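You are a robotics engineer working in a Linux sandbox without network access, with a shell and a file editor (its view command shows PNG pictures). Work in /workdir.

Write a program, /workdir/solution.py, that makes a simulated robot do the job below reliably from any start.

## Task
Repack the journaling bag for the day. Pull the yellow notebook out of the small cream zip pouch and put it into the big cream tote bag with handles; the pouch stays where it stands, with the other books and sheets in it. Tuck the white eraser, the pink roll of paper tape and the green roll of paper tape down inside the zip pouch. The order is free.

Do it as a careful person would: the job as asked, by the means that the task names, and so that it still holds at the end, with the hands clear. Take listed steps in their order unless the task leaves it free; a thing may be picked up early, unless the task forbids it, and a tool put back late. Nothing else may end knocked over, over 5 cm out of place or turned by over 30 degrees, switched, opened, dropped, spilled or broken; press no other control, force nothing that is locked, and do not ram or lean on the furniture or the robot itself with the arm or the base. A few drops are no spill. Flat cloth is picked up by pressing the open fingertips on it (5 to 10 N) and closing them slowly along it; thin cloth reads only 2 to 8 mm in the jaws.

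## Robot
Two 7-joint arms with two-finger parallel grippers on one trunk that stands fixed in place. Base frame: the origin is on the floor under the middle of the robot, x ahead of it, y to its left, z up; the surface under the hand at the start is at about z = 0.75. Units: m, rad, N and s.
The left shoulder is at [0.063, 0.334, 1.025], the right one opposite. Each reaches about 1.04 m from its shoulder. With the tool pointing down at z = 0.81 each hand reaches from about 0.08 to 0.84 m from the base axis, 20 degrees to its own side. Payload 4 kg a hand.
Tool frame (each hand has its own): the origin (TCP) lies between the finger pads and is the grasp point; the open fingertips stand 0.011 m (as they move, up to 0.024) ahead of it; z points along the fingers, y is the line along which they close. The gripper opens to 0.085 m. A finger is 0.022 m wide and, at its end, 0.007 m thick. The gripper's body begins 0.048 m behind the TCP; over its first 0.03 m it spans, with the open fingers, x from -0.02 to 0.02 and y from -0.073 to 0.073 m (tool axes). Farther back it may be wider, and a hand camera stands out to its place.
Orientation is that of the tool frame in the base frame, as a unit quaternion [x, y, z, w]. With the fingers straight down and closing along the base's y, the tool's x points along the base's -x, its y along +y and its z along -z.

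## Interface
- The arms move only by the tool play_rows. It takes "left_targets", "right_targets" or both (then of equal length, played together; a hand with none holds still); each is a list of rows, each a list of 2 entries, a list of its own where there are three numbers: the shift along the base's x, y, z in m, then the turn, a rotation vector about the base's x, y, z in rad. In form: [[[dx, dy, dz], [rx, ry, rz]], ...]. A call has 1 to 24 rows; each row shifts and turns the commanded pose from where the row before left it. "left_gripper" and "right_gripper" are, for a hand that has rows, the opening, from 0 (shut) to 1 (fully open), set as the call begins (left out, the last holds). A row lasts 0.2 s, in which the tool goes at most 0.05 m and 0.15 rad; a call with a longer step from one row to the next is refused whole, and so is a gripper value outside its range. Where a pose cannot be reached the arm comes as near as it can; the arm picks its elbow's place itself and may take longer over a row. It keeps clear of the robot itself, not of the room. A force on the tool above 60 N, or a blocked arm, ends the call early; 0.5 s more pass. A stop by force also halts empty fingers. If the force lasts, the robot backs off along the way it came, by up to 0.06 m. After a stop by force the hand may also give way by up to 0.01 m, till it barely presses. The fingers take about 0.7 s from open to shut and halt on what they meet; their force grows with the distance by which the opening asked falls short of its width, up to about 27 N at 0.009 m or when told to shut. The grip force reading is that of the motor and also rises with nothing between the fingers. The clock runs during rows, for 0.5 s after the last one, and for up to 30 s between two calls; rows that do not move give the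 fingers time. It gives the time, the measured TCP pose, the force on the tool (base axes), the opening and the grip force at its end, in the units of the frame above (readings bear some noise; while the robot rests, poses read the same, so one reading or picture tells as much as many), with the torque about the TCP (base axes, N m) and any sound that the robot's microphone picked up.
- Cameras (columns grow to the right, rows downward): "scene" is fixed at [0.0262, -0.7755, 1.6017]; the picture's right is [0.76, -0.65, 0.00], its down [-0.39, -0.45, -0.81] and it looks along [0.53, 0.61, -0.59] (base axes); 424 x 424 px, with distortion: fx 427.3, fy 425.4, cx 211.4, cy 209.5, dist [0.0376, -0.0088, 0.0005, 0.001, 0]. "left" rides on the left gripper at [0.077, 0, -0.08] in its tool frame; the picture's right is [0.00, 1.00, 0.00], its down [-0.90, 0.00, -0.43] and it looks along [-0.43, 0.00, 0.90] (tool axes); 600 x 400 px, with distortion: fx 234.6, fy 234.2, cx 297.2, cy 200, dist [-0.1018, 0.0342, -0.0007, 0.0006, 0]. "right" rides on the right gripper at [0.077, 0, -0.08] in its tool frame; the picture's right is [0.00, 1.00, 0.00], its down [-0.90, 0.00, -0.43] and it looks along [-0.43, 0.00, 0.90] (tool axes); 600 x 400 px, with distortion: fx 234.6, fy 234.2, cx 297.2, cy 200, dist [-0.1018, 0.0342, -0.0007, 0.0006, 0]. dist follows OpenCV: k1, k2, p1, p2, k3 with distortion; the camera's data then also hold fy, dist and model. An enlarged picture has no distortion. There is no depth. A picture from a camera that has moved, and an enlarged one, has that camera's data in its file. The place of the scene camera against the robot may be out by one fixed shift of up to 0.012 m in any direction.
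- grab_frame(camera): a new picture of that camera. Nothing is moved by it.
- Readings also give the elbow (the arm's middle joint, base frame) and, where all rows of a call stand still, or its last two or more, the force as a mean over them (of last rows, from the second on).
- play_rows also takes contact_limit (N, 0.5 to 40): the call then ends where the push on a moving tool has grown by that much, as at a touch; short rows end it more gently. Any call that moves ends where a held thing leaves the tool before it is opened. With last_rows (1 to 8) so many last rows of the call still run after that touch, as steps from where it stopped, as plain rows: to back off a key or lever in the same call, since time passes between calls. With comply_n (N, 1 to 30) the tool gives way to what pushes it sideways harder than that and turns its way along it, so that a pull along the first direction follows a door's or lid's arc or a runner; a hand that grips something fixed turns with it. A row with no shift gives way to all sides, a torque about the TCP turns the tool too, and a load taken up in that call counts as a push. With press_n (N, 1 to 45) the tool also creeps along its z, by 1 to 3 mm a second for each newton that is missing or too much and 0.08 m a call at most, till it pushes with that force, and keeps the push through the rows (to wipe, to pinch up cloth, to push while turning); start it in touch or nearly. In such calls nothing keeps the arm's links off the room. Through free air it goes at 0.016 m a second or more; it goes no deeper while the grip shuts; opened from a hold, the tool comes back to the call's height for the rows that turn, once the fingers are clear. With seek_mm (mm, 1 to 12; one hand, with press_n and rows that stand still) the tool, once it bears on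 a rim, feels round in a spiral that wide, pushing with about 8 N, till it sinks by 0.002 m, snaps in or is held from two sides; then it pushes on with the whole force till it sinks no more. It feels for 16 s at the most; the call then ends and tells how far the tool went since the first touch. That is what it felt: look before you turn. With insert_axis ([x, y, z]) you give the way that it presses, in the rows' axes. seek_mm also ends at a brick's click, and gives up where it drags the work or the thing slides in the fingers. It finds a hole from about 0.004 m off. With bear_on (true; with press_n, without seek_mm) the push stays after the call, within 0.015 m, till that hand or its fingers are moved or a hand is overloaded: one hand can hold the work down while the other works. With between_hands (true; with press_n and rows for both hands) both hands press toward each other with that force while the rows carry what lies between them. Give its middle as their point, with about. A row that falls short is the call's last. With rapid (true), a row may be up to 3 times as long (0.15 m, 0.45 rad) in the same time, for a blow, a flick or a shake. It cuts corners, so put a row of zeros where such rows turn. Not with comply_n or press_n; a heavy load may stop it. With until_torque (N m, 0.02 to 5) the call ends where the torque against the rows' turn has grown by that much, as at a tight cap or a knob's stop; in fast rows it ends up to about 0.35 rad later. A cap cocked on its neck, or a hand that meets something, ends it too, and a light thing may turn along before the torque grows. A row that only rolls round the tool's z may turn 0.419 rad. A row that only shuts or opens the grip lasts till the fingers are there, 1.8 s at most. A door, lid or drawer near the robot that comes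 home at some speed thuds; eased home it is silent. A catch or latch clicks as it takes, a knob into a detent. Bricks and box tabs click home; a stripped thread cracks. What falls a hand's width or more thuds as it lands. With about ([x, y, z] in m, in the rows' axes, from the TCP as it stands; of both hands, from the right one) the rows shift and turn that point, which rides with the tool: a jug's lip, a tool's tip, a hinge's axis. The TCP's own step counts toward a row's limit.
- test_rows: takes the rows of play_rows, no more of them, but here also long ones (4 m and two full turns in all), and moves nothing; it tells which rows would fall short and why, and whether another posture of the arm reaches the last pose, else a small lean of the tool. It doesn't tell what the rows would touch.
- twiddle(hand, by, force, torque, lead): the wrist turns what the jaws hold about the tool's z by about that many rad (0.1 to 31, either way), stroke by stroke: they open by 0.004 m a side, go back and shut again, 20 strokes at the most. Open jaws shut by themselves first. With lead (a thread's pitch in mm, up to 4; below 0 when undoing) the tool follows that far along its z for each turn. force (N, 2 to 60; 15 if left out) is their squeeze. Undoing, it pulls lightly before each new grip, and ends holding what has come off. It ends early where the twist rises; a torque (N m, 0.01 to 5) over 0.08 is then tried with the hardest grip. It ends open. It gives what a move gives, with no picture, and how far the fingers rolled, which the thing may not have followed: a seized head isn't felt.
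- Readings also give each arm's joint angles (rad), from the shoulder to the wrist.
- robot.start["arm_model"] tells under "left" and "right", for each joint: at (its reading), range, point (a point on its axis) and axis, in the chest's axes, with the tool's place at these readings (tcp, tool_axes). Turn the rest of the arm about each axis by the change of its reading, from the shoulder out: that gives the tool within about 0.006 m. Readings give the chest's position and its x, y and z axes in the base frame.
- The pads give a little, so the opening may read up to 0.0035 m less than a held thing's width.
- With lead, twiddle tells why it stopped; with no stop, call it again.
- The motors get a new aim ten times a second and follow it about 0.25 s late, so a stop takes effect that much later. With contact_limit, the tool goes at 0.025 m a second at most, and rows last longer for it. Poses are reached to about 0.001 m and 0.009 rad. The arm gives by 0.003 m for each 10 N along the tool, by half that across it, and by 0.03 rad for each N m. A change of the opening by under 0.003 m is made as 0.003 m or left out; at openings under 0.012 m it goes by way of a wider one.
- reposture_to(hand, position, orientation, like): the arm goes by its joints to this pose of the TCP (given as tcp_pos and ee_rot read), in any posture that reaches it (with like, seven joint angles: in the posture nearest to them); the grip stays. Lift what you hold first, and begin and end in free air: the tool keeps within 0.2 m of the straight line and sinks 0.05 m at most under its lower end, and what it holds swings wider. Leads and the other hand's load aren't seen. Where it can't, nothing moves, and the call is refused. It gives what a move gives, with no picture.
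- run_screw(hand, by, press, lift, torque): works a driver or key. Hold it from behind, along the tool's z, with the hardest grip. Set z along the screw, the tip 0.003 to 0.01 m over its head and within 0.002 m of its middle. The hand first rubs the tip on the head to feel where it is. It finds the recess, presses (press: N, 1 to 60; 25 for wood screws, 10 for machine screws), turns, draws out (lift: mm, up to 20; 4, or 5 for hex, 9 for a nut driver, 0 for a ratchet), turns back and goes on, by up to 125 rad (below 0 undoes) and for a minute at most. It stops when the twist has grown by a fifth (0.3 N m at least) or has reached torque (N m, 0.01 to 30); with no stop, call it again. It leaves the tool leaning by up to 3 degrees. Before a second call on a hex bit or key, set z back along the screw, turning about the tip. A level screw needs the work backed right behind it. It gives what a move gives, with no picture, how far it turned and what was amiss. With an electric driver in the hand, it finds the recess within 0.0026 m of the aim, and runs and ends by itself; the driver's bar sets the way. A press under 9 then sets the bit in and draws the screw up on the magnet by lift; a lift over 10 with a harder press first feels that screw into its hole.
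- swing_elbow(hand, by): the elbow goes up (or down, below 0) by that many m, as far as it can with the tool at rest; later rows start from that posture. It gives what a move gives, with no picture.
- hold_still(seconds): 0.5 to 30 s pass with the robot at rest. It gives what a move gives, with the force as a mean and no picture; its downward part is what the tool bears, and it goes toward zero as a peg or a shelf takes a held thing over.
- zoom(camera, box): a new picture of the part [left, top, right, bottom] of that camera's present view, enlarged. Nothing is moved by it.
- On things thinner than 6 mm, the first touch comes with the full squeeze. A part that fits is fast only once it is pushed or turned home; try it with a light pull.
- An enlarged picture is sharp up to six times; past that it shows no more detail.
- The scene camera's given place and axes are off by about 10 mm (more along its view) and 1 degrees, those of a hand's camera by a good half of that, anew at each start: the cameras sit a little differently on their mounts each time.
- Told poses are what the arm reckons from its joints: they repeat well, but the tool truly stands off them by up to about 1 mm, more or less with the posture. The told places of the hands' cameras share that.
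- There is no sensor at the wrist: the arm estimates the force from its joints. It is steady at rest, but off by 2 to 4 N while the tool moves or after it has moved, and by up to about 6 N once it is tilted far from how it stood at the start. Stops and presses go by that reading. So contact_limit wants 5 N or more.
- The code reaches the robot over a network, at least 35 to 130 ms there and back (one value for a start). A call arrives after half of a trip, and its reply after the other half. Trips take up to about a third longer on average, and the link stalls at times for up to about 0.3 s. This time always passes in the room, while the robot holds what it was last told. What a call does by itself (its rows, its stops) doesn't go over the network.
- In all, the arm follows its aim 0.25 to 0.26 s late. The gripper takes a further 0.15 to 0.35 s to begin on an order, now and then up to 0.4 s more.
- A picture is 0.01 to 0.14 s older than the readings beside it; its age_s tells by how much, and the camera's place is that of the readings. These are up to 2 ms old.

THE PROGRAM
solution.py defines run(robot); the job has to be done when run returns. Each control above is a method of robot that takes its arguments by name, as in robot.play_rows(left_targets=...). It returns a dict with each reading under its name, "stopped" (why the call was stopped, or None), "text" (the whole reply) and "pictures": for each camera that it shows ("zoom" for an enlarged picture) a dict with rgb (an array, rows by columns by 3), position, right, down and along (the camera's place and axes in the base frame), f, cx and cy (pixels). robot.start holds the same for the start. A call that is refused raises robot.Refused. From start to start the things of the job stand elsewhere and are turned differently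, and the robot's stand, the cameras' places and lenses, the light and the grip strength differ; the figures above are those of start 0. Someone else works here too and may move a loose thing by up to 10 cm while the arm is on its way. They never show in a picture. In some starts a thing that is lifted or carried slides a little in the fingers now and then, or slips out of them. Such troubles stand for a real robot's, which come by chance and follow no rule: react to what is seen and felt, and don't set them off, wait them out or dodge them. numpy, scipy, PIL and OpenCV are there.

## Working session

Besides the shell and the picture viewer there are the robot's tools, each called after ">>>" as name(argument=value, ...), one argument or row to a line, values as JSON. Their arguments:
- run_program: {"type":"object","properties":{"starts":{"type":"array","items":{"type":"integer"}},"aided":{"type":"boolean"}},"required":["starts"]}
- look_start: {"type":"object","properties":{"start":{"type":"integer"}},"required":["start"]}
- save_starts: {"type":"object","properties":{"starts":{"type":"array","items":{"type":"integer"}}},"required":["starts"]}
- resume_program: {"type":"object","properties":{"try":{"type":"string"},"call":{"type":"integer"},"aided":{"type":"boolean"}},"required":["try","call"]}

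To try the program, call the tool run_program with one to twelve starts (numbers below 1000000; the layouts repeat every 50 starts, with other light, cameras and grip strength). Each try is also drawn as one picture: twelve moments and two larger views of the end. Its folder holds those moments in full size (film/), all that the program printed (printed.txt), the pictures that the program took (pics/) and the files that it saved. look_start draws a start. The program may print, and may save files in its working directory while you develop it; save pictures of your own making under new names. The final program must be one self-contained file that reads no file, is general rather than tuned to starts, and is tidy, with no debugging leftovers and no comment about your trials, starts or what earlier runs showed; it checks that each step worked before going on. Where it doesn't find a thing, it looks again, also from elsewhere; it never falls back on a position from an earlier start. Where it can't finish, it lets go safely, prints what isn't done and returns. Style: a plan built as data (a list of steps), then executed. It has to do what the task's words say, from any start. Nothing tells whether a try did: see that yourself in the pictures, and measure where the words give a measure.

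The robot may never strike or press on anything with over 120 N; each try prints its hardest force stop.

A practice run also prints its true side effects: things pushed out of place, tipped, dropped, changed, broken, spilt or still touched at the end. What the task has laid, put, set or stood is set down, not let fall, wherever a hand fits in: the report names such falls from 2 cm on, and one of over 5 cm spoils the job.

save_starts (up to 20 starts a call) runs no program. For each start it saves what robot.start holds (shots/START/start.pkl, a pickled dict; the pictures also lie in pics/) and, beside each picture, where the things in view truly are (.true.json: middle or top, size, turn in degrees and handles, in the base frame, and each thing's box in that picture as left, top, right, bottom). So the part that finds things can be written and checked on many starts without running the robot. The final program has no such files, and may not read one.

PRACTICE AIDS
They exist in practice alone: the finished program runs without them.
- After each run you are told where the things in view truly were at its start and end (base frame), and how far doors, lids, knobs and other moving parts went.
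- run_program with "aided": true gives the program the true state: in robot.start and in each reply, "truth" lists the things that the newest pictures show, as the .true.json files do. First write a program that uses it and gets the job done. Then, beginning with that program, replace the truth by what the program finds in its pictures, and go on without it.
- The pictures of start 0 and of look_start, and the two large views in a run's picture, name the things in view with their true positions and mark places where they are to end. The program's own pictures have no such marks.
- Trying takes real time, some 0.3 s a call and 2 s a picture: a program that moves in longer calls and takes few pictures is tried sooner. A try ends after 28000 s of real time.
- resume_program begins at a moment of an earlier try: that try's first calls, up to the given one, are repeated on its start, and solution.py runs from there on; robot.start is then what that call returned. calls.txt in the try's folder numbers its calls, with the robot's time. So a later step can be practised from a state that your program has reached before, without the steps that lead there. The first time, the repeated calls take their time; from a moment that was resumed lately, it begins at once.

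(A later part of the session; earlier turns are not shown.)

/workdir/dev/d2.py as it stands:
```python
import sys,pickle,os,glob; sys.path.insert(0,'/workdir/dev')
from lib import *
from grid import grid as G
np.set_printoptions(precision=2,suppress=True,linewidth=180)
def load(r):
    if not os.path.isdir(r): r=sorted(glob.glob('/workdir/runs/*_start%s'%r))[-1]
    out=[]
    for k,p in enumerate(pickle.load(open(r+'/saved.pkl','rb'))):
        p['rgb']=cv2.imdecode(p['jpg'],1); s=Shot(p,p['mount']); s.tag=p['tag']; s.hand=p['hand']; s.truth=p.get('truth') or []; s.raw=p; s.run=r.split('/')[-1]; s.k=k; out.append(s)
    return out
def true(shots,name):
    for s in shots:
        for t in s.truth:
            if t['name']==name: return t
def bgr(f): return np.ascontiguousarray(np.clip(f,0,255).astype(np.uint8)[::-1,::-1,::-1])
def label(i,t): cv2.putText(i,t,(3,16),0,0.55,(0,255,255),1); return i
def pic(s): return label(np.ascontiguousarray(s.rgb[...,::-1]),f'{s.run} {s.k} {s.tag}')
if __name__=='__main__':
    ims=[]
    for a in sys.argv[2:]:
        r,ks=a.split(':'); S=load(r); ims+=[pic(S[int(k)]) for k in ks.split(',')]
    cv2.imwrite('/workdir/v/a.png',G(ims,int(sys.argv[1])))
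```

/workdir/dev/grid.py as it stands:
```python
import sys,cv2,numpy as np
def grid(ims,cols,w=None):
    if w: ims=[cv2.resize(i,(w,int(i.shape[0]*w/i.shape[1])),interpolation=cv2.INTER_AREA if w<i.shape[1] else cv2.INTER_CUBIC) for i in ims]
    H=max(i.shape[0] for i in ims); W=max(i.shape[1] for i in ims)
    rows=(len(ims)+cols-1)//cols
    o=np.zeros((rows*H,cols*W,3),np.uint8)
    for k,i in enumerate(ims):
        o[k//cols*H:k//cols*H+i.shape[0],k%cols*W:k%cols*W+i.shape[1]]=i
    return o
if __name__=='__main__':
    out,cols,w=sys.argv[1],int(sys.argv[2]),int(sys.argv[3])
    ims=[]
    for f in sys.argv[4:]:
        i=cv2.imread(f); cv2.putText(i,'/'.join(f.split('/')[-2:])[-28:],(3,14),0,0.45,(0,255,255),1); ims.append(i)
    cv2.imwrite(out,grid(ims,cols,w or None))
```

>>> run_program(
  starts=[251,252,260,262,296,257,284,285,293,294,280,281],
  aided=true,
)

```text
start 251: the program ran to its end; ended at 930 s after 646 calls; force stops 0; side effects: none; picture: runs/034_start251/film.png
truly, at the start (base frame, m): yellow notebook middle [0.727, -0.006, 0.808], turned 82.0 degrees; canvas tote bag middle [1.018, 0.174, 0.834]; eraser middle [0.506, -0.125, 0.756], turned -146.0 degrees; canvas zip pouch middle [0.721, -0.005, 0.808]; washi tape roll middle [0.61, 0.179, 0.757], turned -88.0 degrees; washi tape roll middle [0.555, 0.297, 0.757], turned -151.0 degrees
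truly, at the end (base frame, m): yellow notebook middle [0.969, 0.186, 0.808], turned -180.0 degrees; canvas tote bag middle [1.017, 0.174, 0.834]; eraser middle [0.42, -0.15, 0.756], turned -153.0 degrees; canvas zip pouch middle [0.721, -0.005, 0.808]; washi tape roll middle [0.45, 0.031, 0.757], turned 178.0 degrees
truly, parts that move: zip pull turns from 0 (shut) to 25 (open) degrees: -5.7 at the start, -5.7 to 25 on the way, 25 at the end; white memo book cover turns from 0 (shut) to 180 (open) degrees: -0 at the start, -0 to -0 on the way, -0 at the end; black sticker album cover turns from 0 (shut) to 180 (open) degrees: -0 at the start, -0 to -0 on the way, -0 at the end; yellow notebook cover turns from 0 (shut) to 180 (open) degrees: 0 at the start, 0 to 0 on the way, -0 at the end; pink sticker book cover turns from 0 (shut) to 180 (open) degrees: -0 at the start, -0 to -0 on the way, -0 at the end; key ring turns from 0 (shut) to 120 (open) degrees: -2.6 at the start, -31.1 to -2.5 on the way, -24.5 at the end; lobster clasp turns from 0 (shut) to 110 (open) degrees: -1.8 at the start, -18.8 to -1.8 on the way, -15.1 at the end; flowered planner strap turns from 0 (shut) to 90 (open) degrees: -0 at the start, -0 to -0 on the way, -0 at the end
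pull the yellow notebook out of the pouch: the left arm was stopped: stopped in row 4 (left hand): the held thing left the tool; the commanded pose is now the measured one
tuck the pink roll into the pouch: the right arm was stopped: stopped in row 16 (right hand): the held thing left the tool; the commanded pose is now the measured one
tuck the green roll into the pouch: no arm can take it to the pouch
tuck the green roll into the pouch: no arm can take it to the pouch
tuck the green roll into the pouch: no arm can take it to the pouch
tuck the green roll into the pouch: no arm can take it to the pouch
tuck the green roll into the pouch: no arm can take it to the pouch
tuck the green roll into the pouch: no arm can take it to the pouch
NOT DONE: tuck the green roll into the pouch
tuck the eraser into the pouch: no arm can take it to the pouch
tuck the eraser into the pouch: no arm can take it to the pouch
tuck the eraser into the pouch: no arm can take it to the pouch
tuck the eraser into the pouch: no arm can take it to the pouch
tuck the eraser into the pouch: no arm can take it to the pouch
tuck the eraser into the pouch: no arm can take it to the pouch
NOT DONE: tuck the eraser into the pouch

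start 252: the program ran to its end; ended at 334 s after 165 calls; force stops 0; side effects: none; picture: runs/034_start252/film.png
truly, at the start (base frame, m): yellow notebook middle [0.677, -0.256, 0.808], turned 82.0 degrees; canvas tote bag middle [0.968, -0.076, 0.834]; eraser middle [0.233, -0.092, 0.756], turned -147.0 degrees; canvas zip pouch middle [0.671, -0.255, 0.808]; washi tape roll middle [0.791, 0.116, 0.757], turned 16.0 degrees; washi tape roll middle [0.467, 0.17, 0.757], turned 146.0 degrees
truly, at the end (base frame, m): yellow notebook middle [0.919, -0.078, 0.808], turned -179.0 degrees; canvas tote bag middle [0.967, -0.076, 0.835]; canvas zip pouch middle [0.671, -0.255, 0.808]; washi tape roll middle [0.619, -0.247, 0.771], turned -6.0 degrees; washi tape roll middle [0.725, -0.261, 0.771], turned -9.0 degrees
truly, parts that move: yellow notebook cover turns from 0 (shut) to 180 (open) degrees: 0 at the start, 0 to 0 on the way, -0 at the end; zip pull turns from 0 (shut) to 25 (open) degrees: -5.7 at the start, -5.7 to 25 on the way, 25 at the end; white memo book cover turns from 0 (shut) to 180 (open) degrees: -0 at the start, -0 to -0 on the way, -0 at the end; lobster clasp turns from 0 (shut) to 110 (open) degrees: -1.8 at the start, -16.4 to -1.8 on the way, -10.9 at the end; grey notebook cover turns from 0 (shut) to 180 (open) degrees: -0 at the start, -0 to 0.1 on the way, 0 at the end; key ring turns from 0 (shut) to 120 (open) degrees: -2.6 at the start, -30 to -0.8 on the way, -21.2 at the end; flowered planner strap turns from 0 (shut) to 90 (open) degrees: -0 at the start, -0 to -0 on the way, -0 at the end; flowered planner cover turns from 0 (shut) to 180 (open) degrees: 0 at the start, 0 to 0 on the way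, 0 at the end
tuck the eraser into the pouch: the fingers do not hold it
tuck the eraser into the pouch: the fingers do not hold it

start 260: the program ran to its end; ended at 339 s after 164 calls; force stops 0; side effects: none; picture: runs/034_start260/film.png
truly, at the start (base frame, m): yellow notebook middle [0.677, -0.156, 0.808], turned 82.0 degrees; canvas tote bag middle [0.968, 0.024, 0.834]; eraser middle [0.458, 0.037, 0.756], turned -32.0 degrees; canvas zip pouch middle [0.671, -0.155, 0.808]; washi tape roll middle [0.701, 0.09, 0.757], turned 31.0 degrees; washi tape roll middle [0.804, 0.24, 0.757], turned -102.0 degrees
truly, at the end (base frame, m): yellow notebook middle [0.919, 0.021, 0.808], turned -178.0 degrees; canvas tote bag middle [0.967, 0.024, 0.835]; canvas zip pouch middle [0.671, -0.155, 0.808]; washi tape roll middle [0.735, -0.162, 0.771], turned 175.0 degrees
truly, parts that move: pink sticker book cover turns from 0 (shut) to 180 (open) degrees: -0 at the start, -0 to -0 on the way, -0 at the end; zip pull turns from 0 (shut) to 25 (open) degrees: -5.7 at the start, -5.7 to 25 on the way, 25 at the end; key ring turns from 0 (shut) to 120 (open) degrees: -2.6 at the start, -30 to -0.1 on the way, -20.9 at the end; lobster clasp turns from 0 (shut) to 110 (open) degrees: -1.8 at the start, -18.4 to -1.8 on the way, -10.2 at the end; yellow notebook cover turns from 0 (shut) to 180 (open) degrees: 0 at the start, 0 to 0 on the way, 0 at the end; grey notebook cover turns from 0 (shut) to 180 (open) degrees: -0 at the start, -0 to -0 on the way, 0 at the end; flowered planner strap turns from 0 (shut) to 90 (open) degrees: -0 at the start, -0 to -0 on the way, -0 at the end; flowered planner cover turns from 0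 (shut) to 180 (open) degrees: 0 at the start, 0 to 0 on the way, 0 at the end

start 262: the program ran to its end; ended at 297 s after 145 calls; force stops 0; side effects: none; picture: runs/034_start262/film.png
truly, at the start (base frame, m): yellow notebook middle [0.677, -0.456, 0.808], turned 82.0 degrees; canvas tote bag middle [0.968, -0.276, 0.834]; eraser middle [0.327, -0.234, 0.756], turned 28.0 degrees; canvas zip pouch middle [0.671, -0.455, 0.808]; washi tape roll middle [0.495, -0.077, 0.757], turned -86.0 degrees; washi tape roll middle [0.602, -0.31, 0.757], turned -107.0 degrees
truly, at the end (base frame, m): yellow notebook middle [0.92, -0.275, 0.808], turned -179.0 degrees; canvas tote bag middle [0.967, -0.276, 0.834]; eraser middle [0.673, -0.454, 0.803], turned -7.0 degrees; canvas zip pouch middle [0.671, -0.456, 0.808]; washi tape roll middle [0.647, -0.45, 0.771], turned -6.0 degrees; washi tape roll middle [0.692, -0.457, 0.771], turned -5.0 degrees
truly, parts that move: white memo book cover turns from 0 (shut) to 180 (open) degrees: -0 at the start, -0 to -0 on the way, -0 at the end; black sticker album cover turns from 0 (shut) to 180 (open) degrees: -0 at the start, -0 to -0 on the way, -0 at the end; yellow notebook cover turns from 0 (shut) to 180 (open) degrees: 0 at the start, 0 to 0 on the way, -0 at the end; grey notebook cover turns from 0 (shut) to 180 (open) degrees: -0 at the start, -0 to 0.6 on the way, 0 at the end; zip pull turns from 0 (shut) to 25 (open) degrees: -5.7 at the start, -5.7 to 25 on the way, 25 at the end; lobster clasp turns from 0 (shut) to 110 (open) degrees: -1.8 at the start, -17.2 to -1.8 on the way, -9.3 at the end; flowered planner strap turns from 0 (shut) to 90 (open) degrees: -0 at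 the start, -0 to -0 on the way, -0 at the end; black journal cover turns from 0 (shut) to 180 (open) degrees: 1 at the start, 1 to 10.3 on the way, 3.9 at the end

start 296: the program ran to its end; ended at 454 s after 234 calls; force stops 0; side effects: none; picture: runs/034_start296/film.png
truly, at the start (base frame, m): yellow notebook middle [0.677, -0.056, 0.808], turned 82.0 degrees; canvas tote bag middle [0.968, 0.124, 0.834]; eraser middle [0.644, 0.039, 0.756], turned 165.0 degrees; canvas zip pouch middle [0.671, -0.055, 0.808]; washi tape roll middle [0.528, -0.081, 0.757], turned -37.0 degrees; washi tape roll middle [0.72, 0.018, 0.757], turned 84.0 degrees
truly, at the end (base frame, m): yellow notebook middle [0.921, 0.135, 0.808], turned 177.0 degrees; canvas tote bag middle [0.967, 0.124, 0.835]; eraser middle [0.723, 0.012, 0.761], turned -14.0 degrees; canvas zip pouch middle [0.672, -0.056, 0.808]; washi tape roll middle [0.634, -0.061, 0.862], turned 33.0 degrees
truly, parts that move: flowered planner strap turns from 0 (shut) to 90 (open) degrees: -0 at the start, -0 to -0 on the way, -0 at the end; pink sticker book cover turns from 0 (shut) to 180 (open) degrees: -0 at the start, -0 to -0 on the way, -0 at the end; zip pull turns from 0 (shut) to 25 (open) degrees: -5.7 at the start, -5.7 to 25 on the way, 25 at the end; key ring turns from 0 (shut) to 120 (open) degrees: -2.6 at the start, -30 to -1.6 on the way, -19.6 at the end; lobster clasp turns from 0 (shut) to 110 (open) degrees: -1.8 at the start, -16.7 to -1.8 on the way, -10.5 at the end; grey notebook cover turns from 0 (shut) to 180 (open) degrees: -0 at the start, -0 to 0.9 on the way, -0 at the end; yellow notebook cover turns from 0 (shut) to 180 (open) degrees: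 0 at the start, 0 to 0 on the way, -0 at the end; flowered planner cover turns from 0 (shut) to 180 (open) degrees: 0 at the start, 0 to 0 on the way, 0 at the end
tuck the pink roll into the pouch: the left arm fell short
tuck the pink roll into the pouch: the pink roll is nowhere on the desk
NOT DONE: tuck the pink roll into the pouch
tuck the eraser into the pouch: the left arm was stopped: stopped in row 21 (left hand): the held thing left the tool; the commanded pose is now the measured one
tuck the eraser into the pouch: no arm can take it
tuck the eraser into the pouch: no arm can take it
tuck the eraser into the pouch: no arm can take it
tuck the eraser into the pouch: no arm can take it
tuck the eraser into the pouch: no arm can take it
NOT DONE: tuck the eraser into the pouch

start 257: the program ran to its end; ended at 274 s after 148 calls; force stops 0; side effects: grey notebook was pushed out of place; sticker album was pushed out of place; memo book was pushed out of place; pouch was pushed out of place; sticker sheet was pushed out of place; picture: runs/034_start257/film.png
truly, at the start (base frame, m): yellow notebook middle [0.677, -0.156, 0.808], turned 82.0 degrees; canvas tote bag middle [0.968, 0.024, 0.834]; eraser middle [0.22, -0.147, 0.756], turned 96.0 degrees; canvas zip pouch middle [0.671, -0.155, 0.808]; washi tape roll middle [0.323, 0.098, 0.757], turned -54.0 degrees; washi tape roll middle [0.517, 0.294, 0.757], turned -38.0 degrees; sticker sheet middle [0.663, -0.179, 0.807], its own corners [[0.605, -0.173, 0.751], [0.72, -0.189, 0.751], [0.72, -0.185, 0.862], [0.606, -0.17, 0.862]], 10% lying open; sticker sheet middle [0.663, -0.178, 0.805], its own corners [[0.602, -0.171, 0.751], [0.723, -0.187, 0.751], [0.723,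 -0.185, 0.859], [0.603, -0.169, 0.859]], 10% lying open; kraft card middle [0.666, -0.182, 0.807], its own corners [[0.621, -0.177, 0.751], [0.711, -0.189, 0.751], [0.711, -0.185, 0.863], [0.622, -0.173, 0.863]], 11% lying open; grey notebook middle [0.67, -0.17, 0.802], turned 83.0 degrees; grey notebook cover middle [0.671, -0.162, 0.803], turned to -0.0 degrees (shut 0.0, open 180.0); yellow notebook cover middle [0.678, -0.149, 0.807], turned to 0.0 degrees (shut 0.0, open 180.0); zip pull middle [0.759, -0.178, 0.877], turned to -5.7 degrees (shut 0.0, open 25.0); white memo book middle [0.679, -0.14, 0.803], turned -89.0 degrees; white memo book cover middle [0.68, -0.133, 0.804], turned to -0.0 degrees (shut 0.0, open 180.0); black sticker album cover middle [0.679, -0.128, 0.8], turned to -0.0 degrees (shut 0.0, open 180.0)
truly, at the end (base frame, m): yellow notebook middle [0.668, 0.005, 0.755], turned -93.0 degrees; canvas tote bag middle [0.968, 0.024, 0.834]; eraser middle [0.22, -0.147, 0.756], turned 96.0 degrees; canvas zip pouch middle [0.684, -0.083, 0.778]; washi tape roll middle [0.323, 0.098, 0.757], turned -54.0 degrees; washi tape roll middle [0.517, 0.294, 0.757], turned -38.0 degrees
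truly, parts that move: grey notebook cover turns from 0 (shut) to 180 (open) degrees: -0 at the start, -0 to -0 on the way, -0 at the end; yellow notebook cover turns from 0 (shut) to 180 (open) degrees: 0 at the start, 0 to 0 on the way, -0 at the end; zip pull turns from 0 (shut) to 25 (open) degrees: -5.7 at the start, -5.7 to 25 on the way, 25 at the end; white memo book cover turns from 0 (shut) to 180 (open) degrees: -0 at the start, -0 to -0 on the way, -0 at the end; black sticker album cover turns from 0 (shut) to 180 (open) degrees: -0 at the start, -0 to -0 on the way, -0 at the end; pink sticker book cover turns from 0 (shut) to 180 (open) degrees: -0 at the start, -0 to -0 on the way, -0 at the end; key ring turns from 0 (shut) to 120 (open) degrees: -2.6 at the start, -30 to 9.8 on the way, 9.8 at the end; lobster clasp turns from 0 (shut) to 110 (open) degrees: -1.8 at the start, -18.7 to 38 on the way, 38 at the end
pull the yellow notebook out of the pouch: the fingers do not hold it
pull the yellow notebook out of the pouch: the pouch is not where it was
pull the yellow notebook out of the pouch: the pouch is not where it was
pull the yellow notebook out of the pouch: the pouch is not where it was
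pull the yellow notebook out of the pouch: the pouch is not where it was
pull the yellow notebook out of the pouch: the pouch is not where it was
NOT DONE: pull the yellow notebook out of the pouch
NOT DONE: put the yellow notebook into the tote
NOT DONE: tuck the pink roll into the pouch
NOT DONE: tuck the green roll into the pouch
NOT DONE: tuck the eraser into the pouch
NOT DONE: bring the hands clear

start 284: the program ran to its end; ended at 295 s after 144 calls; force stops 0; side effects: none; picture: runs/034_start284/film.png
truly, at the start (base frame, m): yellow notebook middle [0.677, -0.156, 0.808], turned 82.0 degrees; canvas tote bag middle [0.968, 0.024, 0.834]; eraser middle [0.404, -0.15, 0.756], turned -147.0 degrees; canvas zip pouch middle [0.671, -0.155, 0.808]; washi tape roll middle [0.767, 0.028, 0.757], turned 172.0 degrees; washi tape roll middle [0.701, 0.017, 0.757], turned -165.0 degrees
truly, at the end (base frame, m): yellow notebook middle [0.923, 0.02, 0.808], turned 173.0 degrees; canvas tote bag middle [0.967, 0.024, 0.835]; canvas zip pouch middle [0.671, -0.155, 0.808]; washi tape roll middle [0.655, -0.152, 0.771], turned -8.0 degrees; washi tape roll middle [0.7, -0.156, 0.771], turned 172.0 degrees
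truly, parts that move: pink sticker book cover turns from 0 (shut) to 180 (open) degrees: -0 at the start, -0 to -0 on the way, -0 at the end; zip pull turns from 0 (shut) to 25 (open) degrees: -5.7 at the start, -5.7 to 25 on the way, 25 at the end; key ring turns from 0 (shut) to 120 (open) degrees: -2.6 at the start, -30.1 to -0.7 on the way, -20.5 at the end; lobster clasp turns from 0 (shut) to 110 (open) degrees: -1.8 at the start, -18.2 to -1.8 on the way, -10 at the end; yellow notebook cover turns from 0 (shut) to 180 (open) degrees: 0 at the start, 0 to 0 on the way, -0 at the end; grey notebook cover turns from 0 (shut) to 180 (open) degrees: -0 at the start, -0 to -0 on the way, 0 at the end; flowered planner strap turns from 0 (shut) to 90 (open) degrees: -0 at the start, -0 to -0 on the way, -0 at the end; flowered planner cover turns from 0 (shut) to 180 (open) degrees: 0 at the start, 0 to 0 on the way, 0 at the end

start 285: the program ran to its end; ended at 342 s after 164 calls; force stops 0; side effects: none; picture: runs/034_start285/film.png
truly, at the start (base frame, m): yellow notebook middle [0.677, -0.156, 0.808], turned 82.0 degrees; canvas tote bag middle [0.968, 0.024, 0.834]; eraser middle [0.54, 0.164, 0.756], turned 32.0 degrees; canvas zip pouch middle [0.671, -0.155, 0.808]; washi tape roll middle [0.619, 0.155, 0.757], turned -144.0 degrees; washi tape roll middle [0.833, 0.238, 0.757], turned -146.0 degrees
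truly, at the end (base frame, m): yellow notebook middle [0.923, 0.022, 0.808], turned 16.0 degrees; canvas tote bag middle [0.967, 0.024, 0.834]; canvas zip pouch middle [0.671, -0.155, 0.808]; washi tape roll middle [0.717, -0.158, 0.771], turned 171.0 degrees
truly, parts that move: pink sticker book cover turns from 0 (shut) to 180 (open) degrees: -0 at the start, -0 to -0 on the way, -0 at the end; zip pull turns from 0 (shut) to 25 (open) degrees: -5.7 at the start, -5.7 to 25 on the way, 25 at the end; key ring turns from 0 (shut) to 120 (open) degrees: -2.6 at the start, -30.3 to -0.4 on the way, -20.4 at the end; lobster clasp turns from 0 (shut) to 110 (open) degrees: -1.8 at the start, -17.7 to -1.8 on the way, -9.4 at the end; yellow notebook cover turns from 0 (shut) to 180 (open) degrees: 0 at the start, -0.1 to 0 on the way, -0 at the end; grey notebook cover turns from 0 (shut) to 180 (open) degrees: -0 at the start, -0 to -0 on the way, 0 at the end; flowered planner strap turns from 0 (shut) to 90 (open) degrees: -0 at the start, -0 to -0 on the way, -0 at the end; flowered planner cover turns from 0 (shut) to 180 (open) degrees: 0 at the start, 0 to 0 on the way, 0 at the end

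start 293: the program ran to its end; ended at 279 s after 140 calls; force stops 0; side effects: none; picture: runs/034_start293/film.png
truly, at the start (base frame, m): yellow notebook middle [0.677, 0.244, 0.808], turned 82.0 degrees; canvas tote bag middle [0.968, 0.424, 0.834]; eraser middle [0.629, 0.383, 0.756], turned -6.0 degrees; canvas zip pouch middle [0.672, 0.245, 0.808]; washi tape roll middle [0.629, 0.508, 0.757], turned -26.0 degrees; washi tape roll middle [0.556, 0.35, 0.757], turned -109.0 degrees; pen middle [0.56, -0.021, 0.76], turned -142.0 degrees; mesh pen pouch middle [0.582, -0.035, 0.765]; brush pen middle [0.587, -0.027, 0.761], turned 43.0 degrees; pink sticker book cover middle [0.594, 0.016, 0.755], turned to -0.0 degrees (shut 0.0, open 180.0); pink sticker book middle [0.593, 0.017, 0.752], turned -45.0 degrees; highlighter middle [0.609, -0.037, 0.765], turned 43.0 degrees; pen middle [0.612, -0.06, 0.761], turned -137.0 degrees; sticker sheet middle [0.663, 0.222, 0.805], its own corners [[0.602, 0.229, 0.751], [0.723, 0.213, 0.751], [0.724, 0.215, 0.859], [0.603, 0.231, 0.859]], 10% lying open; zip pull middle [0.759, 0.222, 0.877], turned to -5.7 degrees (shut 0.0, open 25.0); page flag dispenser middle [0.644, -0.033, 0.753], turned -45.0 degrees
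truly, at the end (base frame, m): yellow notebook middle [0.917, 0.436, 0.808], turned 180.0 degrees; canvas tote bag middle [0.967, 0.424, 0.834]; eraser middle [0.67, 0.248, 0.803], turned -7.0 degrees; canvas zip pouch middle [0.671, 0.244, 0.808]; washi tape roll middle [0.647, 0.248, 0.771], turned -6.0 degrees; washi tape roll middle [0.688, 0.243, 0.771], turned -9.0 degrees
truly, parts that move: pink sticker book cover turns from 0 (shut) to 180 (open) degrees: -0 at the start, -0 to -0 on the way, -0 at the end; zip pull turns from 0 (shut) to 25 (open) degrees: -5.7 at the start, -5.7 to 25 on the way, 25 at the end; yellow notebook cover turns from 0 (shut) to 180 (open) degrees: 0 at the start, -0.1 to 0 on the way, -0 at the end; white memo book cover turns from 0 (shut) to 180 (open) degrees: -0 at the start, -0 to -0 on the way, -0 at the end; key ring turns from 0 (shut) to 120 (open) degrees: -2.6 at the start, -29.2 to 0 on the way, -20.4 at the end; lobster clasp turns from 0 (shut) to 110 (open) degrees: -1.8 at the start, -17.3 to -1.8 on the way, -9.3 at the end; grey notebook cover turns from 0 (shut) to 180 (open) degrees: -0 at the start, -0 to 0.1 on the way, -0 at the end; flowered planner strap turns from 0 (shut) to 90 (open) degrees: -0 at the start, -0 to -0 on the way, -0 at the end

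start 294: the program ran to its end; ended at 291 s after 139 calls; force stops 0; side effects: none; picture: runs/034_start294/film.png
truly, at the start (base frame, m): yellow notebook middle [0.677, -0.056, 0.808], turned 82.0 degrees; canvas tote bag middle [0.968, 0.124, 0.834]; eraser middle [0.55, -0.118, 0.756], turned 6.0 degrees; canvas zip pouch middle [0.671, -0.055, 0.808]; washi tape roll middle [0.47, 0.085, 0.757], turned -127.0 degrees; washi tape roll middle [0.725, 0.037, 0.757], turned 4.0 degrees
truly, at the end (base frame, m): yellow notebook middle [0.92, 0.138, 0.808], turned 179.0 degrees; canvas tote bag middle [0.967, 0.124, 0.834]; eraser middle [0.68, -0.056, 0.782], turned 80.0 degrees; canvas zip pouch middle [0.671, -0.056, 0.808]; washi tape roll middle [0.638, -0.048, 0.771], turned -9.0 degrees; washi tape roll middle [0.723, -0.059, 0.772], turned -7.0 degrees
truly, parts that move: flowered planner strap turns from 0 (shut) to 90 (open) degrees: -0 at the start, -0 to -0 on the way, -0 at the end; pink sticker book cover turns from 0 (shut) to 180 (open) degrees: -0 at the start, -0 to -0 on the way, -0 at the end; zip pull turns from 0 (shut) to 25 (open) degrees: -5.7 at the start, -5.7 to 25 on the way, 25 at the end; key ring turns from 0 (shut) to 120 (open) degrees: -2.6 at the start, -30.3 to -1.7 on the way, -20.9 at the end; lobster clasp turns from 0 (shut) to 110 (open) degrees: -1.8 at the start, -17 to -1.8 on the way, -10.6 at the end; grey notebook cover turns from 0 (shut) to 180 (open) degrees: -0 at the start, -0 to 0.3 on the way, 0 at the end; yellow notebook cover turns from 0 (shut) to 180 (open) degrees: 0 at the start, 0 to 0 on the way, -0 at the end; flowered planner cover turns from 0 (shut) to 180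 (open) degrees: 0 at the start, 0 to 0 on the way, 0 at the end

start 280: the program ran to its end; ended at 404 s after 194 calls; force stops 0; side effects: none; picture: runs/034_start280/film.png
truly, at the start (base frame, m): yellow notebook middle [0.677, -0.056, 0.808], turned 82.0 degrees; canvas tote bag middle [0.968, 0.124, 0.834]; eraser middle [0.515, -0.059, 0.756], turned -137.0 degrees; canvas zip pouch middle [0.671, -0.055, 0.808]; washi tape roll middle [0.491, 0.02, 0.757], turned 84.0 degrees; washi tape roll middle [0.673, 0.116, 0.757], turned 147.0 degrees
truly, at the end (base frame, m): yellow notebook middle [0.916, 0.137, 0.808], turned 180.0 degrees; canvas tote bag middle [0.967, 0.124, 0.834]; canvas zip pouch middle [0.671, -0.056, 0.808]
truly, parts that move: flowered planner strap turns from 0 (shut) to 90 (open) degrees: -0 at the start, -0 to -0 on the way, -0 at the end; pink sticker book cover turns from 0 (shut) to 180 (open) degrees: -0 at the start, -0 to -0 on the way, -0 at the end; zip pull turns from 0 (shut) to 25 (open) degrees: -5.7 at the start, -5.7 to 25 on the way, 25 at the end; key ring turns from 0 (shut) to 120 (open) degrees: -2.6 at the start, -30.3 to -1.9 on the way, -19.6 at the end; lobster clasp turns from 0 (shut) to 110 (open) degrees: -1.8 at the start, -19.1 to -1.8 on the way, -10 at the end; grey notebook cover turns from 0 (shut) to 180 (open) degrees: -0 at the start, -0 to -0 on the way, -0 at the end; yellow notebook cover turns from 0 (shut) to 180 (open) degrees: 0 at the start, -0.1 to 0 on the way, -0 at the end; flowered planner cover turns from 0 (shut) to 180 (open) degrees: 0 at the start, 0 to 0 on the way, 0 at the end
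pull the yellow notebook out of the pouch: the left arm was stopped: stopped in row 5 (left hand): the held thing left the tool; the commanded pose is now the measured one
tuck the green roll into the pouch: the right arm was stopped: stopped in row 23 (right hand): the held thing left the tool; the commanded pose is now the measured one
tuck the eraser into the pouch: the fingers do not hold it

start 281: the program ran to its end; ended at 284 s after 139 calls; force stops 0; side effects: none; picture: runs/034_start281/film.png
truly, at the start (base frame, m): yellow notebook middle [0.677, 0.244, 0.808], turned 82.0 degrees; canvas tote bag middle [0.968, 0.424, 0.834]; eraser middle [0.286, 0.154, 0.756], turned 149.0 degrees; canvas zip pouch middle [0.672, 0.245, 0.808]; washi tape roll middle [0.324, 0.5, 0.757], turned -98.0 degrees; washi tape roll middle [0.456, 0.315, 0.757], turned 53.0 degrees; pen middle [0.56, -0.021, 0.76], turned -142.0 degrees; mesh pen pouch middle [0.582, -0.035, 0.765]; brush pen middle [0.587, -0.027, 0.761], turned 43.0 degrees; pink sticker book cover middle [0.594, 0.016, 0.755], turned to -0.0 degrees (shut 0.0, open 180.0); pink sticker book middle [0.593, 0.017, 0.752], turned -45.0 degrees; highlighter middle [0.609, -0.037, 0.765], turned 43.0 degrees; pen middle [0.612, -0.06, 0.761], turned -137.0 degrees; key ring middle [0.757, 0.208, 0.868], turned to -2.6 degrees (shut 0.0, open 120.0); zip pull middle [0.759, 0.222, 0.877], turned to -5.7 degrees (shut 0.0, open 25.0); grey notebook middle [0.67, 0.23, 0.802], turned 83.0 degrees
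truly, at the end (base frame, m): yellow notebook middle [0.917, 0.435, 0.808], turned -180.0 degrees; canvas tote bag middle [0.967, 0.424, 0.834]; eraser middle [0.707, 0.243, 0.782], turned -9.0 degrees; canvas zip pouch middle [0.672, 0.244, 0.808]; washi tape roll middle [0.652, 0.249, 0.771], turned 173.0 degrees; washi tape roll middle [0.739, 0.237, 0.772], turned -10.0 degrees
truly, parts that move: pink sticker book cover turns from 0 (shut) to 180 (open) degrees: -0 at the start, -0 to -0 on the way, -0 at the end; key ring turns from 0 (shut) to 120 (open) degrees: -2.6 at the start, -30.6 to -0.9 on the way, -20.4 at the end; zip pull turns from 0 (shut) to 25 (open) degrees: -5.7 at the start, -5.7 to 25 on the way, 25 at the end; yellow notebook cover turns from 0 (shut) to 180 (open) degrees: 0 at the start, -0.1 to 0 on the way, -0 at the end; white memo book cover turns from 0 (shut) to 180 (open) degrees: -0 at the start, -0 to -0 on the way, -0 at the end; lobster clasp turns from 0 (shut) to 110 (open) degrees: -1.8 at the start, -18.6 to -1.8 on the way, -9.4 at the end; grey notebook cover turns from 0 (shut) to 180 (open) degrees: -0 at the start, -0 to -0 on the way, -0 at the end; flowered planner strap turns from 0 (shut) to 90 (open) degrees: -0 at the start, -0 to -0 on the way, -0 at the end
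```

```bash
cd /workdir/runs; for s in 034_*; do echo "== $s"; grep -E "inserted|pressed|gap centre" $s/log.txt | awk '{ if ($2=="inserted") printf "%s@%s ", $4,$6; else if ($2=="gap") printf "| w%s ", $6; else printf "p%s ", $3 } END {print ""}'; grep -E "STOPPED|TROUBLE|TEXT" $s/log.txt | cut -c1-210 | head -8; done
```

```text
== 034_start251
| w14.4 11.0@-5 8.3@-36 p-1.1 
 113.4   STOPPED stopped in row 4 (left hand): the held thing left the tool; the commanded pose i [715.9  -1.5 947.3]
 113.4   TROUBLE in lift_notebook Trouble('the left arm was stopped: stopped in row 4 (left hand): the held thing left the tool; the commanded pose is now the measured one') w 9.7 [715.9  -1.5 947.3] [ 0.5  0.9
 210.8   STOPPED stopped in row 16 (right hand): the held thing left the tool; the commanded pose [ 645.3  121.4 1009.4]
 210.8   TEXT heard: thud
 210.8   TROUBLE in look_at_gap Trouble('the right arm was stopped: stopped in row 16 (right hand): the held thing left the tool; the commanded pose is now the measured one') w 30.0 [ 645.3  121.4 1009.4] [ 0.7
 320.9   TROUBLE in pick Trouble('no arm can take it to the pouch') w 62.4 [450.   30.6 833.9] [ 0.2  1.1 -1.2  1.5  1.   1.3 -0.7]
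 376.4   TROUBLE in pick Trouble('no arm can take it to the pouch') w 62.4 [449.7  30.7 834.5] [ 0.4  0.8 -0.6  1.5  0.6  1.  -0.4]
 431.9   TROUBLE in pick Trouble('no arm can take it to the pouch') w 62.4 [449.5  30.1 834.9] [ 0.4  0.8 -0.6  1.5  0.6  1.  -0.4]
== 034_start252
| w14.4 12.3@5 9.8@-36 p-0.3 | w15.6 13.3@5 8.5@-36 p-0.6 | w16.0 10.2@5 9.1@-36 p-0.4 
 169.1   TEXT heard: thud
 240.9   TROUBLE in hold Trouble('the fingers do not hold it') w 50.4 [223.  -71.4 774.1] [ 1.6  1.   0.2  1.8  0.4  1.1 -2.7]
 269.4   STOPPED stopped in row 2 (right hand): the held thing left the tool; the commanded pose  [220.1 -82.6 774.3]
 269.4   TROUBLE in hold Trouble('the fingers do not hold it') w 50.4 [220.1 -82.6 774.3] [ 1.6  0.9  0.1  1.9  0.5  1.1 -2.8]
== 034_start257

 115.7   STOPPED stopped in row 4 (right hand): the held thing left the tool; the commanded pose  [ 667.  -152.8  994.1]
 122.9   TROUBLE in hold Trouble('the fingers do not hold it') w 0.0 [ 665.6 -152.7  965.9] [ 0.1  0.7 -0.3  1.2  0.3  1.1 -0.5]
 153.1   TROUBLE in look_into_pouch Trouble('the pouch is not where it was') w 84.8 [ 637.9 -164.6 1069.4] [-0.2  0.5 -0.7  1.4  0.5  1.  -0.3]
 181.1   TROUBLE in look_into_pouch Trouble('the pouch is not where it was') w 84.8 [ 638.4 -164.2 1070. ] [-0.2  0.5 -0.8  1.4  0.5  1.  -0.3]
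 210.1   TROUBLE in look_into_pouch Trouble('the pouch is not where it was') w 84.8 [ 638.4 -165.1 1069.9] [-0.2  0.5 -0.7  1.4  0.5  1.  -0.3]
 238.7   TROUBLE in look_into_pouch Trouble('the pouch is not where it was') w 84.8 [ 638.4 -165.4 1070.4] [-0.2  0.5 -0.8  1.4  0.5  1.  -0.3]
 267.3   TROUBLE in look_into_pouch Trouble('the pouch is not where it was') w 84.8 [ 638.1 -165.3 1069.8] [-0.2  0.5 -0.8  1.4  0.5  1.  -0.3]
== 034_start260
| w15.2 12.2@5 9.7@-36 p-0.8 | w16.4 11.3@5 10.5@-36 p-0.7 | w16.4 9.9@5 22.3@-36 p-0.3 
 138.6   TEXT heard: thud
 273.8   TEXT heard: thud
 298.1   TEXT right hand out of reach, approached as far as the arm can: row 5 (row 5: the arm would meet the robot's body; short by 0.004 m and 0.0 rad)
 298.9   TEXT right hand out of reach, approached as far as the arm can: row 1 (row 1: the arm would meet the robot's body; short by 0.004 m and 0.0 rad)
== 034_start262
| w16.4 13.2@5 9.2@-36 p-0.9 | w16.4 13.5@5 9.9@-36 p0.1 | w16.4 10.2@5 6.7@-36 | w16.8 10.8@5 8.5@-36 p-0.6 
== 034_start280
| w14.4 12.1@5 10.1@-36 p-0.7 | w15.2 11.4@-0 9.4@-36 p-0.8 | w16.0 10.7@-0 20.9@-36 p-0.2 
 110.7   STOPPED stopped in row 5 (left hand): the held thing left the tool; the commanded pose i [665.7 -52.9 973.1]
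 110.7   TROUBLE in lift_notebook Trouble('the left arm was stopped: stopped in row 5 (left hand): the held thing left the tool; the commanded pose is now the measured one') w 9.9 [665.7 -52.9 973.1] [ 0.6  0.9
 256.9   STOPPED stopped in row 23 (right hand): the held thing left the tool; the commanded pose [ 675.     4.4 1010.6]
 256.9   TEXT heard: thud
 256.9   TROUBLE in look_at_gap Trouble('the right arm was stopped: stopped in row 23 (right hand): the held thing left the tool; the commanded pose is now the measured one') w 30.4 [ 675.     4.4 1010.6] [ 0.5
 329.3   TROUBLE in hold Trouble('the fingers do not hold it') w 50.5 [499.8 -41.4 774.4] [ 0.9  1.1 -0.2  1.5  1.1  1.3 -2.6]
== 034_start281
| w14.4 11.9@5 9.9@-36 p-0.2 | w15.2 11.2@5 10.7@-36 p-0.4 | w16.0 9.6@5 8.1@-36 p-0.3 
 174.1   TEXT heard: thud
== 034_start284
| w14.4 12.7@5 9.9@-36 p-0.0 | w16.4 13.5@5 8.7@-36 p-0.4 | w16.8 10.5@5 7.5@-36 p-0.8 
== 034_start285
| w14.4 12.7@5 9.4@-36 p-1.2 | w16.0 12.7@5 9.2@-36 p-0.9 | w16.4 10.9@5 21.7@-36 p-0.9 
== 034_start293
| w16.4 10.6@5 14.5@5 9.4@-36 p-0.6 | w16.0 11.4@5 11.8@-36 p0.1 | w15.6 10.1@5 7.8@-36 p-1.0 
 169.2   TEXT heard: thud
== 034_start294
| w14.0 11.8@0 9.5@-36 p0.2 | w15.6 11.7@-0 9.0@-36 p-0.7 | w16.0 9.8@-0 22.2@-36 p-0.2 
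 138.2   TEXT heard: thud
== 034_start296
| w14.0 -2.6@-0 | w12.8 3.1@-0 3.9@0 4.3@0 5.1@0 | w12.8 5.0@-0 9.4@-0 10.3@-0 13.3@-35 | w16.4 12.3@-0 8.8@-36 p-1.1 
 142.4   TEXT heard: thud
 209.2   TROUBLE in tuck Trouble('the left arm fell short') w 49.1 [637.6 -37.3 920.5] [ 0.3  0.9  0.1  1.  -0.7  1.2 -1.5]
 256.4   TROUBLE in search_desk Lost('the pink roll is nowhere on the desk') w 85.0 [ 350.   480.7 1200.4] [-0.4 -0.1  0.1  1.5 -0.   1.5  0.1]
 364.2   STOPPED stopped in row 21 (left hand): the held thing left the tool; the commanded pose  [ 648.   -12.1 1010.5]
 364.2   TEXT heard: thud
 364.2   TROUBLE in look_at_gap Trouble('the left arm was stopped: stopped in row 21 (left hand): the held thing left the tool; the commanded pose is now the measured one') w 50.3 [ 648.   -12.1 1010.5] [ 0.6  
 423.1   TROUBLE in choose_grasp Trouble('no arm can take it') w 85.0 [ 349.5  479.3 1199.8] [-0.4 -0.1  0.1  1.5 -0.   1.5  0.1]
 432.2   TROUBLE in choose_grasp Trouble('no arm can take it') w 85.0 [ 350.9  479.9 1200.3] [-0.7 -0.1 -0.2  1.5 -0.1  1.5  0.1]
```

```bash
cd /workdir/runs; grep -v -E "unwind|look [0-9]+ survey" 034_start257/log.txt | head -40 | cut -c1-220; cat 034_start257/calls.txt | sed -n '25,55p' | cut -c1-160
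```

```text
   0.0 survey
  55.6 pinch_notebook yellow notebook
  55.6   grasp right head -7 pitch 15 side 0 width 13 tilt 0 shift 0 cost 1.87
  55.6 park
  95.7   look 6 look_into_tote right w 85.3 
  95.7   locate tote at [973.5  29.1] moved [ 2.5 -1.6] err [5.5 5.1]
 100.7   look 7 look_into_pouch right w 85.3 
 100.7   locate pouch at [ 672.  -155.4] moved [ 1. -1.] err [ 1.  -0.4]
 100.7   grasp right head -8 pitch 15 side 0 width 13 tilt 0 shift 0 cost 2.22
 104.4   look 8 pinch_notebook right w 22.0 
 104.4   book: second look - first [-1.4  0.7] yaw -7.8 -7.6 first - true [-0.3  1.5]
 109.5   lower 0.5 [0.7, -0.2, 0.8]
 111.5   hold w 13.2 dz 1.2
 111.5 lift_notebook yellow notebook
 114.5 regrip_notebook yellow notebook
 115.7   STOPPED stopped in row 4 (right hand): the held thing left the tool; the commanded pose  [ 667.  -152.8  994.1]
 117.9   lower -5.9 [0.4, 1.2, -0.5]
 120.9   lower -0.3 [0.5, 1.2, 0.0]
 122.9   TROUBLE in hold Trouble('the fingers do not hold it') w 0.0 [ 665.6 -152.7  965.9] [ 0.1  0.7 -0.3  1.2  0.3  1.1 -0.5]
 122.9 recover
 124.5 park
 130.9 pinch_notebook yellow notebook
 130.9   grasp right head -7 pitch 15 side 0 width 13 tilt 0 shift 0 cost 2.22
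 139.0   look 9 look_into_tote right w 84.8 
 139.0   locate tote at [973.5  28.3] moved [-0.  -0.8] err [5.5 4.3]
 143.9   look 10 look_into_pouch right w 84.8 
 143.9   locate pouch None true [0.684, -0.083, 0.778]
 147.4   look 11 look_into_pouch right w 84.8 
 147.4   locate pouch None true [0.684, -0.083, 0.778]
 150.1   look 12 look_into_pouch right w 84.8 
 150.1   locate pouch None true [0.684, -0.083, 0.778]
 153.1   look 13 look_into_pouch right w 84.8 
 153.1   locate pouch None true [0.684, -0.083, 0.778]
 153.1   TROUBLE in look_into_pouch Trouble('the pouch is not where it was') w 84.8 [ 637.9 -164.6 1069.4] [-0.2  0.5 -0.7  1.4  0.5  1.  -0.3]
 153.1 recover
 155.3 park
 159.9 pinch_notebook yellow notebook
 159.9   grasp right head -7 pitch 15 side 0 width 13 tilt 0 shift 0 cost 2.22
 167.6   look 14 look_into_tote right w 84.8 
 167.6   locate tote at [973.5  29.1] moved [0.  0.8] err [5.5 5.1]
25 95.7 s hold_still
26 95.8 s grab_frame
27 99.6 s play_rows
28 100.7 s hold_still
29 100.8 s grab_frame
30 103.3 s play_rows
31 104.4 s hold_still
32 104.5 s grab_frame
33 105.8 s play_rows
34 106.6 s play_rows
35 107.4 s play_rows
36 109.5 s play_rows
37 111.5 s play_rows
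38 112.7 s play_rows
39 114.5 s play_rows
40 115.7 s play_rows
41 117.9 s play_rows
42 119.7 s play_rows
43 120.9 s play_rows
44 122.9 s play_rows
45 124.5 s play_rows
46 125.7 s play_rows
47 128.7 s reposture_to
48 130.9 s play_rows
49 136.5 s play_rows
50 137.9 s play_rows
51 139.0 s hold_still
52 139.1 s grab_frame
53 142.8 s play_rows
54 143.9 s hold_still
55 144.0 s grab_frame
```

```bash
cd /workdir/runs; ls 034_start257/film 034_start257/pics | head -50; cd ../dev; python d2.py 2 257:8,10 296:13,14,15,16; grep -v -E "unwind|look [0-9]+ survey" ../runs/034_start296/log.txt | sed -n '22,62p' | cut -c1-200
```

```text
034_start257/film:
00_0s.png
01_18s.png
02_50s.png
03_86s.png
04_100s.png
05_118s.png
06_137s.png
07_165s.png
08_184s.png
09_206s.png
10_251s.png
11_274s.png

034_start257/pics:
000_left.json
000_left.png
000_right.json
000_right.png
000_scene.json
000_scene.png
004_left.json
004_left.png
008_left.json
008_left.png
011_left.json
011_left.png
017_right.json
017_right.png
021_right.json
021_right.png
024_right.json
024_right.png
034_right.json
034_right.png
038_right.json
038_right.png
041_right.json
041_right.png
066_right.json
066_right.png
070_right.json
070_right.png
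073_right.json
073_right.png
076_right.json
076_right.png
080_right.json
080_right.png
089_right.json
 142.4   stowed at 11.3 [-1.6, 0.5, 2.9]
 150.0 confirm_notebook yellow notebook
 155.4   look 11 look_into_tote left w 85.0 
 155.4   locate tote at [974.2 128.2] moved [0. 0.] err [7.2 4.2]
 155.4 take pink roll
 155.4 approach pink roll
 155.4   grasp left head 15 pitch 50 side 1 width 42 tilt 40 shift -33 cost 0.91
 161.3   look 12 approach left w 66.3 
 161.3   locate pink roll at [528.3 -82.5] moved [ 0. -2.] err [ 0.3 -1.5]
 161.3   grasp left head 15 pitch 50 side 1 width 42 tilt 40 shift -33 cost 0.91
 164.2   lower -0.1 [-3.6, 1.8, 0.6]
 165.9   hold w 41.7 dz -0.3
 166.9   look 13 take left w 41.7 inhand [0. 0. 0.] tilt 0 yaw -38.0
 166.9 tuck pink roll
 166.9 look_at_gap
 173.5   look 14 look_at_gap left w 41.3 inhand [-5.6  0.3  4.8] tilt 56 yaw 11.0
 173.5   gap centre 0.6 width 14.0 yaw 353.0
 173.5 wedge
 178.3   inserted depth -2.6 pitch -0 w 41.3 [-0.1, 0.9, 0.5]
 179.7 look_at_gap
 182.9   look 15 look_at_gap left w 41.3 inhand [-6.5 -0.2  6.5] tilt 46 yaw 14.0
 182.9   gap centre 0.8 width 12.8 yaw 353.3
 182.9 wedge
 187.6   inserted depth 3.1 pitch -0 w 41.3 [-0.4, 1.3, 1.1]
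 189.0   inserted depth 3.9 pitch 0 w 41.3 [-0.5, 1.9, 0.8]
 190.4   inserted depth 4.3 pitch 0 w 41.3 [-0.9, 1.7, 0.6]
 191.9   inserted depth 5.1 pitch 0 w 41.3 [-0.9, 1.9, 0.8]
 193.2 look_at_gap
 196.4   look 16 look_at_gap left w 41.3 inhand [-5.   0.5  7.1] tilt 31 yaw 20.0
 196.4   gap centre -0.7 width 12.8 yaw 353.3
 196.4 wedge
 200.2   inserted depth 5.0 pitch -0 w 41.3 [0.0, 1.5, 7.2]
 201.4   inserted depth 9.4 pitch -0 w 41.3 [-2.6, 1.4, 9.3]
 202.5   inserted depth 10.3 pitch -0 w 41.3 [3.6, 0.6, 12.0]
 205.5   inserted depth 13.3 pitch -35 w 41.3 [2.2, 2.5, 8.3]
 209.2   TROUBLE in tuck Trouble('the left arm fell short') w 49.1 [637.6 -37.3 920.5] [ 0.3  0.9  0.1  1.  -0.7  1.2 -1.5]
 209.2 recover
 210.7 park
 220.3 take pink roll
 220.3 approach pink roll
 220.3 search_desk pink roll
```

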